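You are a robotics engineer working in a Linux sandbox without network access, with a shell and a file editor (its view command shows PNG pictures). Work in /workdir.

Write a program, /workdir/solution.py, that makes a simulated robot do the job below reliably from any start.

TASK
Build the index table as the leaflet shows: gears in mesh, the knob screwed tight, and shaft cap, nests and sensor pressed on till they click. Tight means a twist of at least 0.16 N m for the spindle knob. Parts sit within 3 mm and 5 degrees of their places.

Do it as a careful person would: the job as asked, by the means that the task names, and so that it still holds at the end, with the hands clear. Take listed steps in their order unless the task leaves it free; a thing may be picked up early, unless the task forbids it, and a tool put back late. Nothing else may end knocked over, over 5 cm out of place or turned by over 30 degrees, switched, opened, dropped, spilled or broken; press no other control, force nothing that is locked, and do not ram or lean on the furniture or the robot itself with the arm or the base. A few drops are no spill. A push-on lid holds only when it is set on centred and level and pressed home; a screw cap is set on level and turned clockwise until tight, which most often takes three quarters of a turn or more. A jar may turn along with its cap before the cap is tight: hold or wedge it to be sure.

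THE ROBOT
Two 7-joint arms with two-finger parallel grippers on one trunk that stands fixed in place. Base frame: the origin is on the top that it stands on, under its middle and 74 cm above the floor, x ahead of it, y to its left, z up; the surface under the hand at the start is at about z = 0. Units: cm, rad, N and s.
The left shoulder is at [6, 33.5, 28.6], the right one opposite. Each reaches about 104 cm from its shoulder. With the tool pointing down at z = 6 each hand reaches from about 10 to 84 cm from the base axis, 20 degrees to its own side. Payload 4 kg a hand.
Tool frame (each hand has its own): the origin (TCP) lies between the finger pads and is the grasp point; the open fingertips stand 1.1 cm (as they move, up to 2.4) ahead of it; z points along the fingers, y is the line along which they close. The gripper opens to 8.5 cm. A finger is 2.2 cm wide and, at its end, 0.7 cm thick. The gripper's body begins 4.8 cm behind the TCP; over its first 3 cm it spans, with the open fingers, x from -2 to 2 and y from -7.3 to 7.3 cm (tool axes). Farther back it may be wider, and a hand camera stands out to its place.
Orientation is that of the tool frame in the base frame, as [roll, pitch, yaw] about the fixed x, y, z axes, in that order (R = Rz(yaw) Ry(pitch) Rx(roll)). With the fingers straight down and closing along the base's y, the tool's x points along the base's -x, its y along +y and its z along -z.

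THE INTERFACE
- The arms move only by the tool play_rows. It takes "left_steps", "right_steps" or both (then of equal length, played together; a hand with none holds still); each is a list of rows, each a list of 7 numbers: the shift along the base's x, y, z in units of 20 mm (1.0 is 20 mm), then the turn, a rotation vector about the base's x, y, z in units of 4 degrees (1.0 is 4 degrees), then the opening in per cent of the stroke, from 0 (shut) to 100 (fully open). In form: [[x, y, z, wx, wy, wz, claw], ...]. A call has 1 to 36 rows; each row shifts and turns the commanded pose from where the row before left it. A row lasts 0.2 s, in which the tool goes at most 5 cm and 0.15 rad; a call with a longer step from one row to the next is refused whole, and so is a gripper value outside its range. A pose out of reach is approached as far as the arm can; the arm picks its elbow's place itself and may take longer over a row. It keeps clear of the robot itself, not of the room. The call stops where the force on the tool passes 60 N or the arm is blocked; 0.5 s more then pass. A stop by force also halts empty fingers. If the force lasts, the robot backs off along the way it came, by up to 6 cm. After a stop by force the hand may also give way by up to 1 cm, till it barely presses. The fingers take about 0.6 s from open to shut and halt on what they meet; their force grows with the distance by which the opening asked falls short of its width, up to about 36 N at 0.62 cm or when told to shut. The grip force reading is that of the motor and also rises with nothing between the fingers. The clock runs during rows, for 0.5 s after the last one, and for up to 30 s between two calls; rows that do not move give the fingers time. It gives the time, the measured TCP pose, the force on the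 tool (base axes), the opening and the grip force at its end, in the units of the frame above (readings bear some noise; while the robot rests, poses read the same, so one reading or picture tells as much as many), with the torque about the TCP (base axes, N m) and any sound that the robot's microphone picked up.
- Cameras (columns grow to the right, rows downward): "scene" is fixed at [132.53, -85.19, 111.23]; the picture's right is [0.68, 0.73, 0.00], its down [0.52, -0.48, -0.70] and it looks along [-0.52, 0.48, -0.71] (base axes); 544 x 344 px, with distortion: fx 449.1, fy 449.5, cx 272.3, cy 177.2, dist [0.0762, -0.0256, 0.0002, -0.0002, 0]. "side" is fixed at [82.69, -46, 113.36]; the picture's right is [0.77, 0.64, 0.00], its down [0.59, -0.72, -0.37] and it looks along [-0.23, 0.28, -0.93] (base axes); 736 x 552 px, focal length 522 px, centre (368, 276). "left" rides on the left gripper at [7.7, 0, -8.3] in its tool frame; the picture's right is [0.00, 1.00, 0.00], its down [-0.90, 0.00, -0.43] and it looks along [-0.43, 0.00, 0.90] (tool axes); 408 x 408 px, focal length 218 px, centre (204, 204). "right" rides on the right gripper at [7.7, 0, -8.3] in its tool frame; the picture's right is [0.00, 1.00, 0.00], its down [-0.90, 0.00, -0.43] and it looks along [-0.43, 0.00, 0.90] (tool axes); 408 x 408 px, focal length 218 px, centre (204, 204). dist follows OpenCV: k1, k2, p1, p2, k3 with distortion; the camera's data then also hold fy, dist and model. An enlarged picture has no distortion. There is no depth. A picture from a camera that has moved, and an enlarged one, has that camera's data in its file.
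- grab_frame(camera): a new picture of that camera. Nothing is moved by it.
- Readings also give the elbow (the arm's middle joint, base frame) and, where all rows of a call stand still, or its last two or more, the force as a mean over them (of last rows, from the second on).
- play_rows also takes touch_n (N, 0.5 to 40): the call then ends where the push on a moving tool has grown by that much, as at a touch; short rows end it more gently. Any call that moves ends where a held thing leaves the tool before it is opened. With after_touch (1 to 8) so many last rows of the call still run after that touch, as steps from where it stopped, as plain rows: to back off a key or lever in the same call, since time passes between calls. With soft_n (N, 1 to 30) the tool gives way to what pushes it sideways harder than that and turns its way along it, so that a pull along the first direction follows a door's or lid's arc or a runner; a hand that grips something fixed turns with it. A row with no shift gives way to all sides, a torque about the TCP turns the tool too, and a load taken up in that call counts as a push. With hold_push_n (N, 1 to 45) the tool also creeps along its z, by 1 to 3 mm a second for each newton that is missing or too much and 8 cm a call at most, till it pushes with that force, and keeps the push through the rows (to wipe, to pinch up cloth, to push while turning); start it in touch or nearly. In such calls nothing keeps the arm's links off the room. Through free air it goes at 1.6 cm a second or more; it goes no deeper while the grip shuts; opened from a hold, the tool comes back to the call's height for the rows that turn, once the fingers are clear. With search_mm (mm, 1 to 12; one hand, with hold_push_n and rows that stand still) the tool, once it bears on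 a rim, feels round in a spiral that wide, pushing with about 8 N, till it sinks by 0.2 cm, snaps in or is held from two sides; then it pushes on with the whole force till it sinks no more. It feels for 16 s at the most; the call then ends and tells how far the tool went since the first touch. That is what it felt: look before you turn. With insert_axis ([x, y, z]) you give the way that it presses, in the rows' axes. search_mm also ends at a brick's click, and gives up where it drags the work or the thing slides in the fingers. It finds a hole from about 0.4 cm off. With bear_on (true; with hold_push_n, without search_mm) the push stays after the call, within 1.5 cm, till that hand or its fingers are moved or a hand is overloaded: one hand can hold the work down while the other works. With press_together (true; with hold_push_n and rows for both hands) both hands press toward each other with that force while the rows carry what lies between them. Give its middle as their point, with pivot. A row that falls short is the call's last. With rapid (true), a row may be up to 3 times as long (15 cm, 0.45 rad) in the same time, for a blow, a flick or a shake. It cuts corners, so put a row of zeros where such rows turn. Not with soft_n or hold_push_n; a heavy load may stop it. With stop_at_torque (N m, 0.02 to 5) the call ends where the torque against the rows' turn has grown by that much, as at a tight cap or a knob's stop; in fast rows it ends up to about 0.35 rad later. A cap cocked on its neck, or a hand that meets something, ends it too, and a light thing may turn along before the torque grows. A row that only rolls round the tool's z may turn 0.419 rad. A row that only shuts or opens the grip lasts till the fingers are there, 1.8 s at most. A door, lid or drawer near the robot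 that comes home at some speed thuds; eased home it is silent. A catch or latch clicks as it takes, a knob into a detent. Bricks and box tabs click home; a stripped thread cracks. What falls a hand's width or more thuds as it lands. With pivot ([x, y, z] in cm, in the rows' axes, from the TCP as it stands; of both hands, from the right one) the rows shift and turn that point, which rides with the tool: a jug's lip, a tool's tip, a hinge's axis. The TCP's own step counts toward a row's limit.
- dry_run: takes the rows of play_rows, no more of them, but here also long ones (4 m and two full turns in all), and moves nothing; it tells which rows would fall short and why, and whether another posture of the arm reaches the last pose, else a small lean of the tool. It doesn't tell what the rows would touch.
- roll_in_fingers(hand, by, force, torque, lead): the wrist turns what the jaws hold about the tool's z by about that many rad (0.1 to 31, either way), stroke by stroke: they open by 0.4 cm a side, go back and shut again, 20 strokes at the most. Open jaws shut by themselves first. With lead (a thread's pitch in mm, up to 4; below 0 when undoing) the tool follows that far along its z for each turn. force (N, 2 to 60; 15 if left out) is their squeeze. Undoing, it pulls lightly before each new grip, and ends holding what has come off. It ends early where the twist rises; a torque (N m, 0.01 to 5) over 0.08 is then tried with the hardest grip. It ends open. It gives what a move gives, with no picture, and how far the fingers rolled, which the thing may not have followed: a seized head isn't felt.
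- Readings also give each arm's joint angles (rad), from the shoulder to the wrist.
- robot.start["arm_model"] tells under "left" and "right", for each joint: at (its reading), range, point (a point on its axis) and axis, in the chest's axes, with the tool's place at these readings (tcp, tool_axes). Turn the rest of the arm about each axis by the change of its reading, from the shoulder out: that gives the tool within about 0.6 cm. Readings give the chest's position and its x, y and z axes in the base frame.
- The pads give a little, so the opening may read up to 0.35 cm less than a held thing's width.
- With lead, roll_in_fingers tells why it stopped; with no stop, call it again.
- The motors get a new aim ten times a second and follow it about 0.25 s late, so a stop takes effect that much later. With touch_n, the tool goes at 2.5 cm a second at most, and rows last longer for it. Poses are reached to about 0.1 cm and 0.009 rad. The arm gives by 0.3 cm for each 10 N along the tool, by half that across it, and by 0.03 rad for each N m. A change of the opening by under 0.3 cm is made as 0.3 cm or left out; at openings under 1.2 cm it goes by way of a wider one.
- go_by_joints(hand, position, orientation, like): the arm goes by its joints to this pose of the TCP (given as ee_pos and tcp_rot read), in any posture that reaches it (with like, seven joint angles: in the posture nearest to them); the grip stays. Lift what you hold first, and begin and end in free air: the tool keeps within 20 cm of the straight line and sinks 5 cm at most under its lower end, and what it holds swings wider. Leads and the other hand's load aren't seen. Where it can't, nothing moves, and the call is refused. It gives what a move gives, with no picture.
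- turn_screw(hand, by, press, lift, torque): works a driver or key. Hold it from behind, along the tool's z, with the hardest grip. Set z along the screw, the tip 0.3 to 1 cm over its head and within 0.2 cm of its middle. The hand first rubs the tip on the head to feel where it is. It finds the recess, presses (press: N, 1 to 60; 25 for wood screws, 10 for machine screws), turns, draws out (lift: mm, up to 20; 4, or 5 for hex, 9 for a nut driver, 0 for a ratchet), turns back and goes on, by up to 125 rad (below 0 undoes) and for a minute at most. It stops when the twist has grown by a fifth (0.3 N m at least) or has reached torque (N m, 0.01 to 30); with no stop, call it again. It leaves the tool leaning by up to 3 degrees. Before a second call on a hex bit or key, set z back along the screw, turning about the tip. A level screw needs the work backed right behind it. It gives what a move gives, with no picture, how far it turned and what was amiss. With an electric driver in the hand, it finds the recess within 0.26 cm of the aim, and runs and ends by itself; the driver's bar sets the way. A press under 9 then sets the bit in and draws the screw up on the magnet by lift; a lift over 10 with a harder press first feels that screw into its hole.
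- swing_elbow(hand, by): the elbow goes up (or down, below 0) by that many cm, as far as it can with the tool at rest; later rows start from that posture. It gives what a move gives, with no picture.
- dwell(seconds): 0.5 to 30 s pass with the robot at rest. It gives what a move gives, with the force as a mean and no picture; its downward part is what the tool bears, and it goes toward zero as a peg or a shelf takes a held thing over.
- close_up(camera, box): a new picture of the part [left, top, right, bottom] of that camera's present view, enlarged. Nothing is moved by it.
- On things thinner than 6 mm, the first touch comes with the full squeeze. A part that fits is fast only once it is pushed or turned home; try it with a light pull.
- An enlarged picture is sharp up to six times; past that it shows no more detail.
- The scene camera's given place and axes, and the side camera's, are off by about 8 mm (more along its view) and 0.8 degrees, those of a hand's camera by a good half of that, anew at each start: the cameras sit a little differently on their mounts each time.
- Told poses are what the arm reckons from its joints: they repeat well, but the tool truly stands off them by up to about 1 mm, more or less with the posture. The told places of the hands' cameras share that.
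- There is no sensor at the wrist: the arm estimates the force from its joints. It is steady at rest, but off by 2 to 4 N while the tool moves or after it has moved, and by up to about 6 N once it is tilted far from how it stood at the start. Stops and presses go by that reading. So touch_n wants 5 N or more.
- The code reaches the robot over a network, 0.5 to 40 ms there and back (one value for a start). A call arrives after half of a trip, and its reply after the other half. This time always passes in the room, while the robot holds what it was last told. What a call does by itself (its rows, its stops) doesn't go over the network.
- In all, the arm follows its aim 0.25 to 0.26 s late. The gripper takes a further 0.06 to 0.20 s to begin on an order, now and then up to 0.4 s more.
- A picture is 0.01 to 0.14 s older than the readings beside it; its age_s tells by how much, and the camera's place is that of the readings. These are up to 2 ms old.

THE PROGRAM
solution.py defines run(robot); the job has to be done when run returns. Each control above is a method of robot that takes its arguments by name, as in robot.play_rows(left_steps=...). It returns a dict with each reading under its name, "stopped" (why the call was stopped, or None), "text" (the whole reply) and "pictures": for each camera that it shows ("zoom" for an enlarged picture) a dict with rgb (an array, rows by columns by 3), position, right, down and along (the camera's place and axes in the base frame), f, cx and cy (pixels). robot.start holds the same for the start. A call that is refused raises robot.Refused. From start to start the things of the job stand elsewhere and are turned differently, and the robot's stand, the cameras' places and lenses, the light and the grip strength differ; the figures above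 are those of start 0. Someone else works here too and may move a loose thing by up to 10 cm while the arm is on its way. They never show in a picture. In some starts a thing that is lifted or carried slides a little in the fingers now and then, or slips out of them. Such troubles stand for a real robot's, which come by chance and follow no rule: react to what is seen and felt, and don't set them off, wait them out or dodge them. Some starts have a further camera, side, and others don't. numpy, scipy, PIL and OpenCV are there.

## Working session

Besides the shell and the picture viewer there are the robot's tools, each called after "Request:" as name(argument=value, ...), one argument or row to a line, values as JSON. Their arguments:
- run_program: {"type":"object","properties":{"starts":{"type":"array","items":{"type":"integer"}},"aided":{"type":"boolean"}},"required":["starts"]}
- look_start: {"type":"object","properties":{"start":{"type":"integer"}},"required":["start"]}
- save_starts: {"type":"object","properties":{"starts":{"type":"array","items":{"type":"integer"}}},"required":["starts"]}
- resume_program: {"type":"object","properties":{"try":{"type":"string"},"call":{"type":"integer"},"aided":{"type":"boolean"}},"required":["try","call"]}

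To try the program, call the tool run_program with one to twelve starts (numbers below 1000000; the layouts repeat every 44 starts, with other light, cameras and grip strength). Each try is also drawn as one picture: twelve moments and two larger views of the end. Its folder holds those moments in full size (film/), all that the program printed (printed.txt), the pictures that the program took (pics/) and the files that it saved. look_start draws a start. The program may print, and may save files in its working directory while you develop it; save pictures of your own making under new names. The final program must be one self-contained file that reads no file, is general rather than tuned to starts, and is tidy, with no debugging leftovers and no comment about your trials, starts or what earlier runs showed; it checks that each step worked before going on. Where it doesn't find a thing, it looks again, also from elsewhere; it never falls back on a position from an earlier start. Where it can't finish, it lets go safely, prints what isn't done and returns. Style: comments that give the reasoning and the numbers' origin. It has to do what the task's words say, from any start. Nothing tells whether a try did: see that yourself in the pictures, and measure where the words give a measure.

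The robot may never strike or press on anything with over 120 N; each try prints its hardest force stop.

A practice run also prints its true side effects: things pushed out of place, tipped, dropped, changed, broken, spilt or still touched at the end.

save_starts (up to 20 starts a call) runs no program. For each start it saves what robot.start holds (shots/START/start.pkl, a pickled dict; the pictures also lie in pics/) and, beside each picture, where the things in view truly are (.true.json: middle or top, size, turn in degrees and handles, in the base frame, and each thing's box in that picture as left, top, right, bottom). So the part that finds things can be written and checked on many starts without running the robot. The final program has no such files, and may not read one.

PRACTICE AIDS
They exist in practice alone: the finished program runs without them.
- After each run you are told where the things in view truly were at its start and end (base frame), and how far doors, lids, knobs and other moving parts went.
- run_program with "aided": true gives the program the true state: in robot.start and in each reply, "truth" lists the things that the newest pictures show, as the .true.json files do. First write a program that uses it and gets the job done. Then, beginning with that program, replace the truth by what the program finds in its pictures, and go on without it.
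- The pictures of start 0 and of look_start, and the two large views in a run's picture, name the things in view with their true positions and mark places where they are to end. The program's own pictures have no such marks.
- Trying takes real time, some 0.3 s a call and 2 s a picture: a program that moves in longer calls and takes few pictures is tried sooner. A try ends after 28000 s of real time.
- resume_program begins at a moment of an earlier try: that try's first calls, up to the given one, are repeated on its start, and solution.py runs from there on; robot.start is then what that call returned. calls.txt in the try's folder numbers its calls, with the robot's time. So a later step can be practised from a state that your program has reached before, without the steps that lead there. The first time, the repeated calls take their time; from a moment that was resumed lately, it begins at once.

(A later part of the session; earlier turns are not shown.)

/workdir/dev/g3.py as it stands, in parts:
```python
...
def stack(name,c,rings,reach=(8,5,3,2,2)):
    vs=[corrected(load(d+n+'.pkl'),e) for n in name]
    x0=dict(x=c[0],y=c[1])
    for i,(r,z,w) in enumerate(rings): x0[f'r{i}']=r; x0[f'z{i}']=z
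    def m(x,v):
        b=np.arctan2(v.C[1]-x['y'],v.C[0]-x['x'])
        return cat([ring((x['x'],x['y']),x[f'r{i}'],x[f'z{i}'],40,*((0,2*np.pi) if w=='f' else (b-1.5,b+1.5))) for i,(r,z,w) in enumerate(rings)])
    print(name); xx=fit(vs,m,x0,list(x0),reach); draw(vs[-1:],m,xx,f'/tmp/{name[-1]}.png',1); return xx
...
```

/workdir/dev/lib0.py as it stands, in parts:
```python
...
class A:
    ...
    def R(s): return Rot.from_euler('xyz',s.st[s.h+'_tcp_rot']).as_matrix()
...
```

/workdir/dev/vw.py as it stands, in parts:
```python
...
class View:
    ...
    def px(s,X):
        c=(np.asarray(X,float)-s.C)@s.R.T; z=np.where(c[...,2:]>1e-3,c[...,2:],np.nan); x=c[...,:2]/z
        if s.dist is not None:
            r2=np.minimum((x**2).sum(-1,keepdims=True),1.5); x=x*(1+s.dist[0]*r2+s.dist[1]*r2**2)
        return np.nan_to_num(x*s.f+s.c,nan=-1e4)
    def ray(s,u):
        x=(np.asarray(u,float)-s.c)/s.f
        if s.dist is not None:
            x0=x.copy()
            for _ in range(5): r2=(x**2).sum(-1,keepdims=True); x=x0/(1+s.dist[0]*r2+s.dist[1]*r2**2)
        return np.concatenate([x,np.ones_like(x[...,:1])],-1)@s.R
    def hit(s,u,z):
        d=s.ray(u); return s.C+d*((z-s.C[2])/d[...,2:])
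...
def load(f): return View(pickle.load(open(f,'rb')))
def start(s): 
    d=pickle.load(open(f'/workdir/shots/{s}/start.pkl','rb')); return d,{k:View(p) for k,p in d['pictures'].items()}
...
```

View /workdir/dev/a.png

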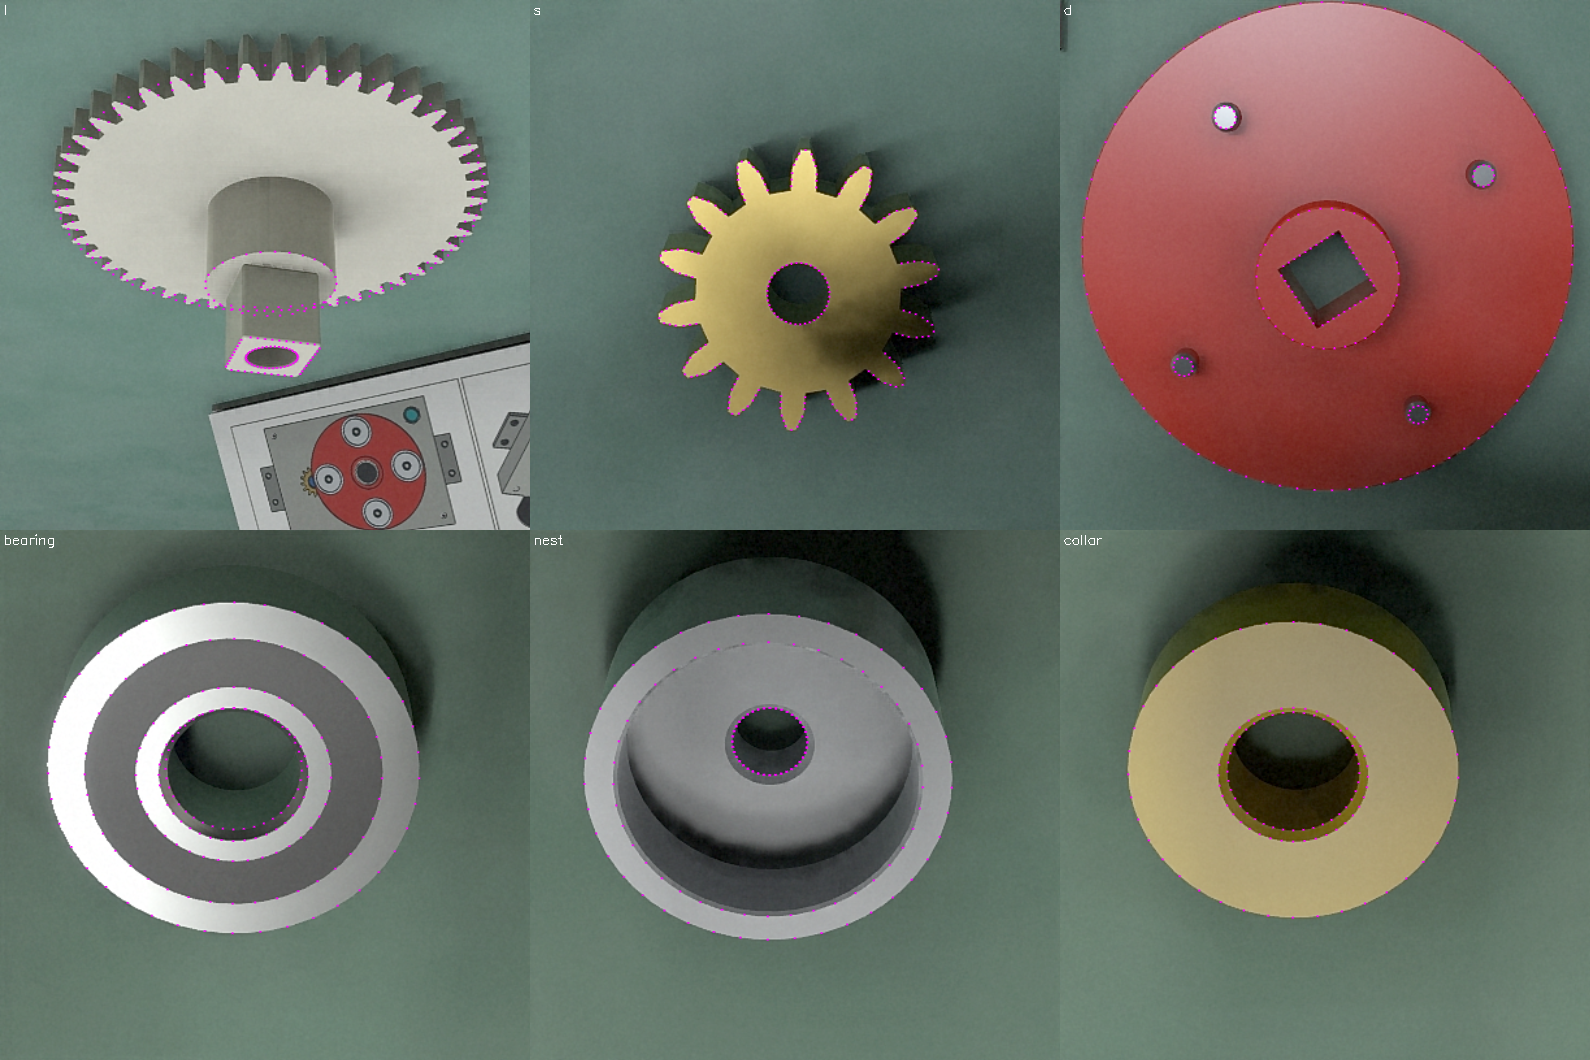

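```bash
cd /workdir/dev; cat > c1.py <<'E'
from vw import *; from truth import truth
import collections
np.set_printoptions(precision=2,suppress=True,linewidth=160)
S=collections.defaultdict(list)
def ch(c): c=np.asarray(c,float)+6; return np.stack([np.log(c[...,0]/c[...,1]),np.log(c[...,2]/c[...,1]),np.log(c[...,1])],-1)
for s in range(44):
    d,V=start(s)
    for n,v in V.items():
        C=ch(cv2.GaussianBlur(v.rgb,(0,0),1)).reshape(-1,3)
        m=(C[:,2]>np.log(45))&(C[:,0]<-.12)&(C[:,0]>-.7)&(C[:,1]>-.45)&(C[:,1]<.1)
        t=np.median(C[m],0); S['table'].append(t); 
        if m.mean()<.08: print('little table',s,n,m.mean())
        C=C.reshape(*v.rgb.shape[:2],3)
        import json
        for x in json.load(open(f'/workdir/shots/{s}/pics/000_{n}.true.json'))['things']:
            if n=='scene':continue
            l,tp,r,b=x['box']; P=C[max(tp-2,0):b+3,max(l-2,0):r+3].reshape(-1,3)-t
            if len(P)<9: continue
            k=np.linalg.norm(P[:,:2],axis=1); P=P[k>=np.percentile(k,80)]; S[x['name']].append(np.median(P,0))
for k,v in S.items(): print(k,np.percentile(v,[1,10,50,90,99],axis=0).T.tolist().__repr__() if 0 else '\n',np.percentile(v,[0,3,10,50,90,97,100],axis=0).T)
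ims=[]
for s,n in [(5,'scene'),(8,'scene'),(17,'scene'),(40,'scene'),(36,'scene'),(1,'side')]:
    v=start(s)[1][n]; im=(255*(v.rgb[:,:,::-1]/255.)**.6).astype(np.uint8)
    def cap(a,b,r):
        for t in np.linspace(0,1,6):
            X=np.array(a)*(1-t)+t*np.array(b); u=v.px(X); cv2.circle(im,(int(u[0]),int(u[1])),int(r*v.f[0]/((X-v.C)@v.R[2])),(0,255,255),1)
    cap((0,0,2),(0,0,4),4.8); cap((5,-2,11.5),(-8,-2,11.5),3); cap((2,-2,13),(-12,-2,70),2)
    ims.append(cv2.resize(im,(544,344)))
cv2.imwrite('a.png',np.vstack([np.hstack(ims[:3]),np.hstack(ims[3:])]))
E
python3 c1.py
```

```text
Traceback (most recent call last):
  File "/workdir/dev/c1.py", line 17, in <module>
    l,tp,r,b=x['box']; P=C[max(tp-2,0):b+3,max(l-2,0):r+3].reshape(-1,3)-t
             ~^^^^^^^
KeyError: 'box'
```

View /workdir/dev/a.png

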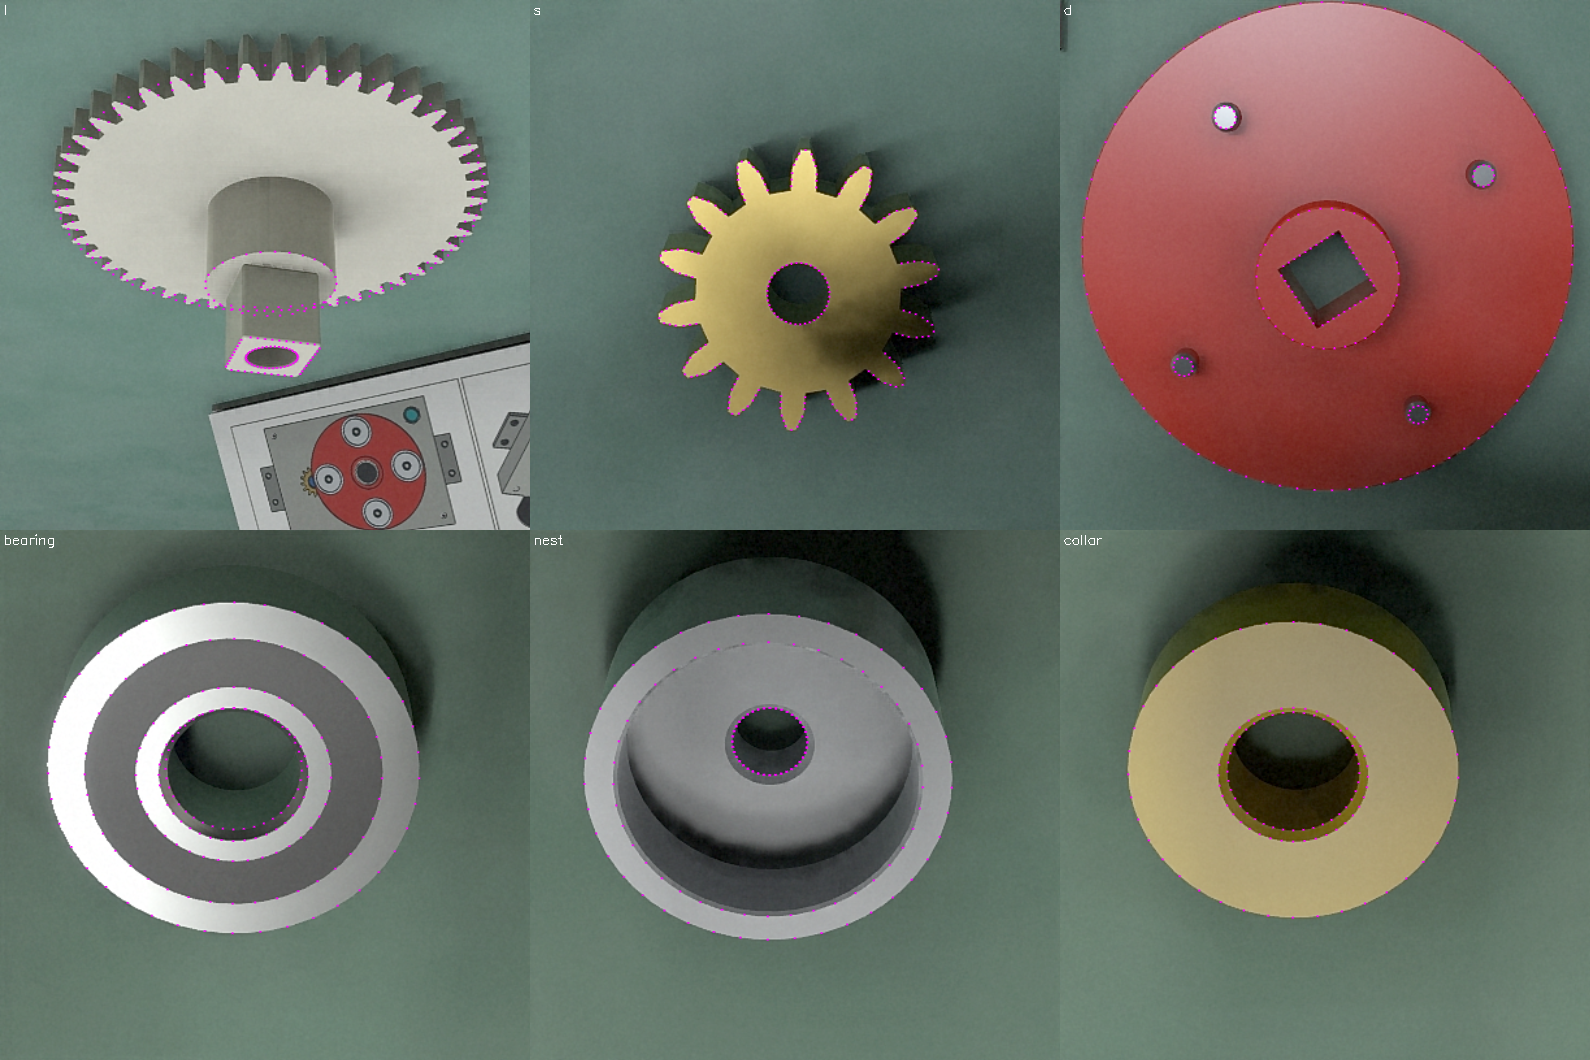

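```bash
cd /workdir/dev; sed -i "s/if n=='scene':continue/if n=='scene' or 'box' not in x:continue/" c1.py; python3 c1.py
```

```text
little table 40 right 0.0003724529027297193
table 
 [[-0.39 -0.32 -0.29 -0.25 -0.21 -0.18 -0.13]
 [-0.34 -0.23 -0.21 -0.16 -0.11 -0.1  -0.07]
 [ 4.    4.32  4.42  4.55  4.77  4.88  4.98]]
bearing 
 [[ 0.17  0.18  0.2   0.23  0.25  0.27  0.31]
 [ 0.05  0.09  0.11  0.13  0.16  0.18  0.24]
 [-1.62 -0.94 -0.68 -0.12  0.67  0.74  0.9 ]]
large gear 
 [[0.25 0.26 0.27 0.28 0.28 0.29 0.34]
 [0.01 0.01 0.02 0.03 0.05 0.14 0.15]
 [0.38 0.45 0.49 0.61 0.75 0.8  1.03]]
small gear 
 [[ 0.03  0.23  0.26  0.41  0.43  0.44  0.44]
 [-0.71 -0.65 -0.58 -0.51 -0.23 -0.16  0.23]
 [-0.92 -0.9  -0.59  0.29  0.84  0.98  1.19]]
index disc 
 [[ 0.79  0.87  1.05  1.6   1.73  1.76  1.79]
 [-0.28 -0.26 -0.22 -0.11  0.09  0.11  0.12]
 [-1.47 -1.35 -1.22 -0.95 -0.23 -0.02  0.11]]
collar 
 [[ 0.34  0.35  0.36  0.39  0.41  0.42  0.42]
 [-1.16 -1.09 -1.   -0.7  -0.35 -0.27 -0.26]
 [-0.03  0.03  0.18  0.43  0.62  0.67  0.75]]
shaft cap 
 [[-1.06 -0.97 -0.82 -0.48 -0.18 -0.13 -0.12]
 [ 0.18  0.45  0.51  0.6   0.64  0.68  0.69]
 [-0.51 -0.45 -0.28 -0.07  0.13  0.22  0.27]]
spindle knob 
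 [[ 0.2   0.21  0.23  0.24  0.25  0.25  0.32]
 [ 0.11  0.12  0.13  0.14  0.15  0.16  0.18]
 [-1.32 -1.05 -0.86 -0.36 -0.05  0.05  0.35]]
position sensor 
 [[-1.11 -0.9  -0.83 -0.43 -0.22  0.07  0.22]
 [-0.04  0.06  0.1   0.15  0.17  0.18  0.18]
 [-0.75 -0.13  0.09  0.29  0.49  0.55  0.67]]
workpiece nest 
 [[ 0.06  0.21  0.22  0.22  0.23  0.24  0.26]
 [ 0.04  0.15  0.17  0.18  0.18  0.18  0.27]
 [-0.52 -0.17  0.05  0.31  0.55  0.62  0.71]]
leaflet 
 [[-0.3  -0.29 -0.25  0.27  0.35  0.43  0.54]
 [-0.83 -0.8  -0.75  0.06  0.09  0.14  0.16]
 [-2.67 -1.34 -1.24 -0.23  0.15  0.49  0.63]]
```

View /workdir/dev/a.png

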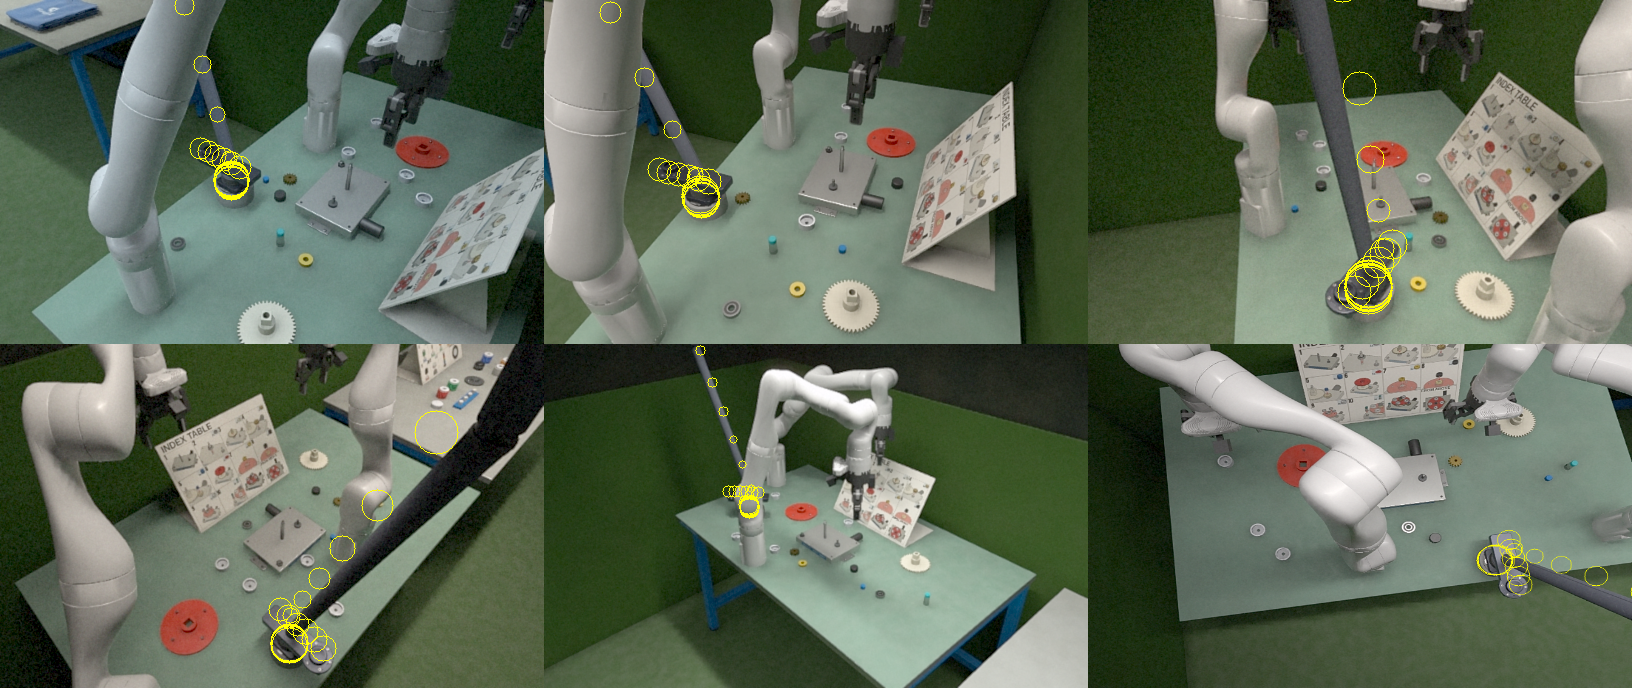

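```bash
cd /workdir/dev; cat > c2.py <<'E'
from geo import *
O=[(5,(228,158),(195,62)),(8,(153,168),(78,55)),(17,(274,255),(204,20)),(40,(305,268),(470,126)),(36,(198,136),(153,8))]
P=[]
for s,a,b in O:
    v=start(s)[1]['scene']; n=np.cross(v.ray(np.array(a,float)),v.ray(np.array(b,float))); P.append((n/np.linalg.norm(n),v.C))
for z in (12,40,70):
    A=np.array([n[:2] for n,C in P]); b=np.array([n@C-n[2]*z for n,C in P]); r=np.linalg.lstsq(A,b,rcond=None)[0]; print(z,r,A@r-b)
v=start(21)[1]['side']; print([v.hit(np.array(u,float),12).round(1) for u in [(526,444),(565,443),(545,500)]]); v=start(1)[1]['side']; print([v.hit(np.array(u,float),12).round(1) for u in [(545,306),(573,304),(575,408),(556,390),(594,388)]],v.hit(np.array([524,350.]),3))
E
python3 c2.py
```

```text
12 [-0.463  0.597] [ 0.802 -0.774  0.563  1.191  0.801]
40 [-8.36  -0.242] [ 0.614  0.699  1.159  0.826 -0.863]
70 [-16.821  -1.141] [ 0.413  2.278  1.798  0.436 -2.647]
[array([ 7.1,  1.9, 12. ]), array([ 6.8, -3.3, 12. ]), array([-0.2,  0.4, 12. ])]
[array([ 7.2,  2.3, 12. ]), array([ 6.8, -2.8, 12. ]), array([-11.3,   0.8,  12. ]), array([-7.7,  3.4, 12. ]), array([-8.4, -3.3, 12. ])] [0.179 5.236 3.   ]
```

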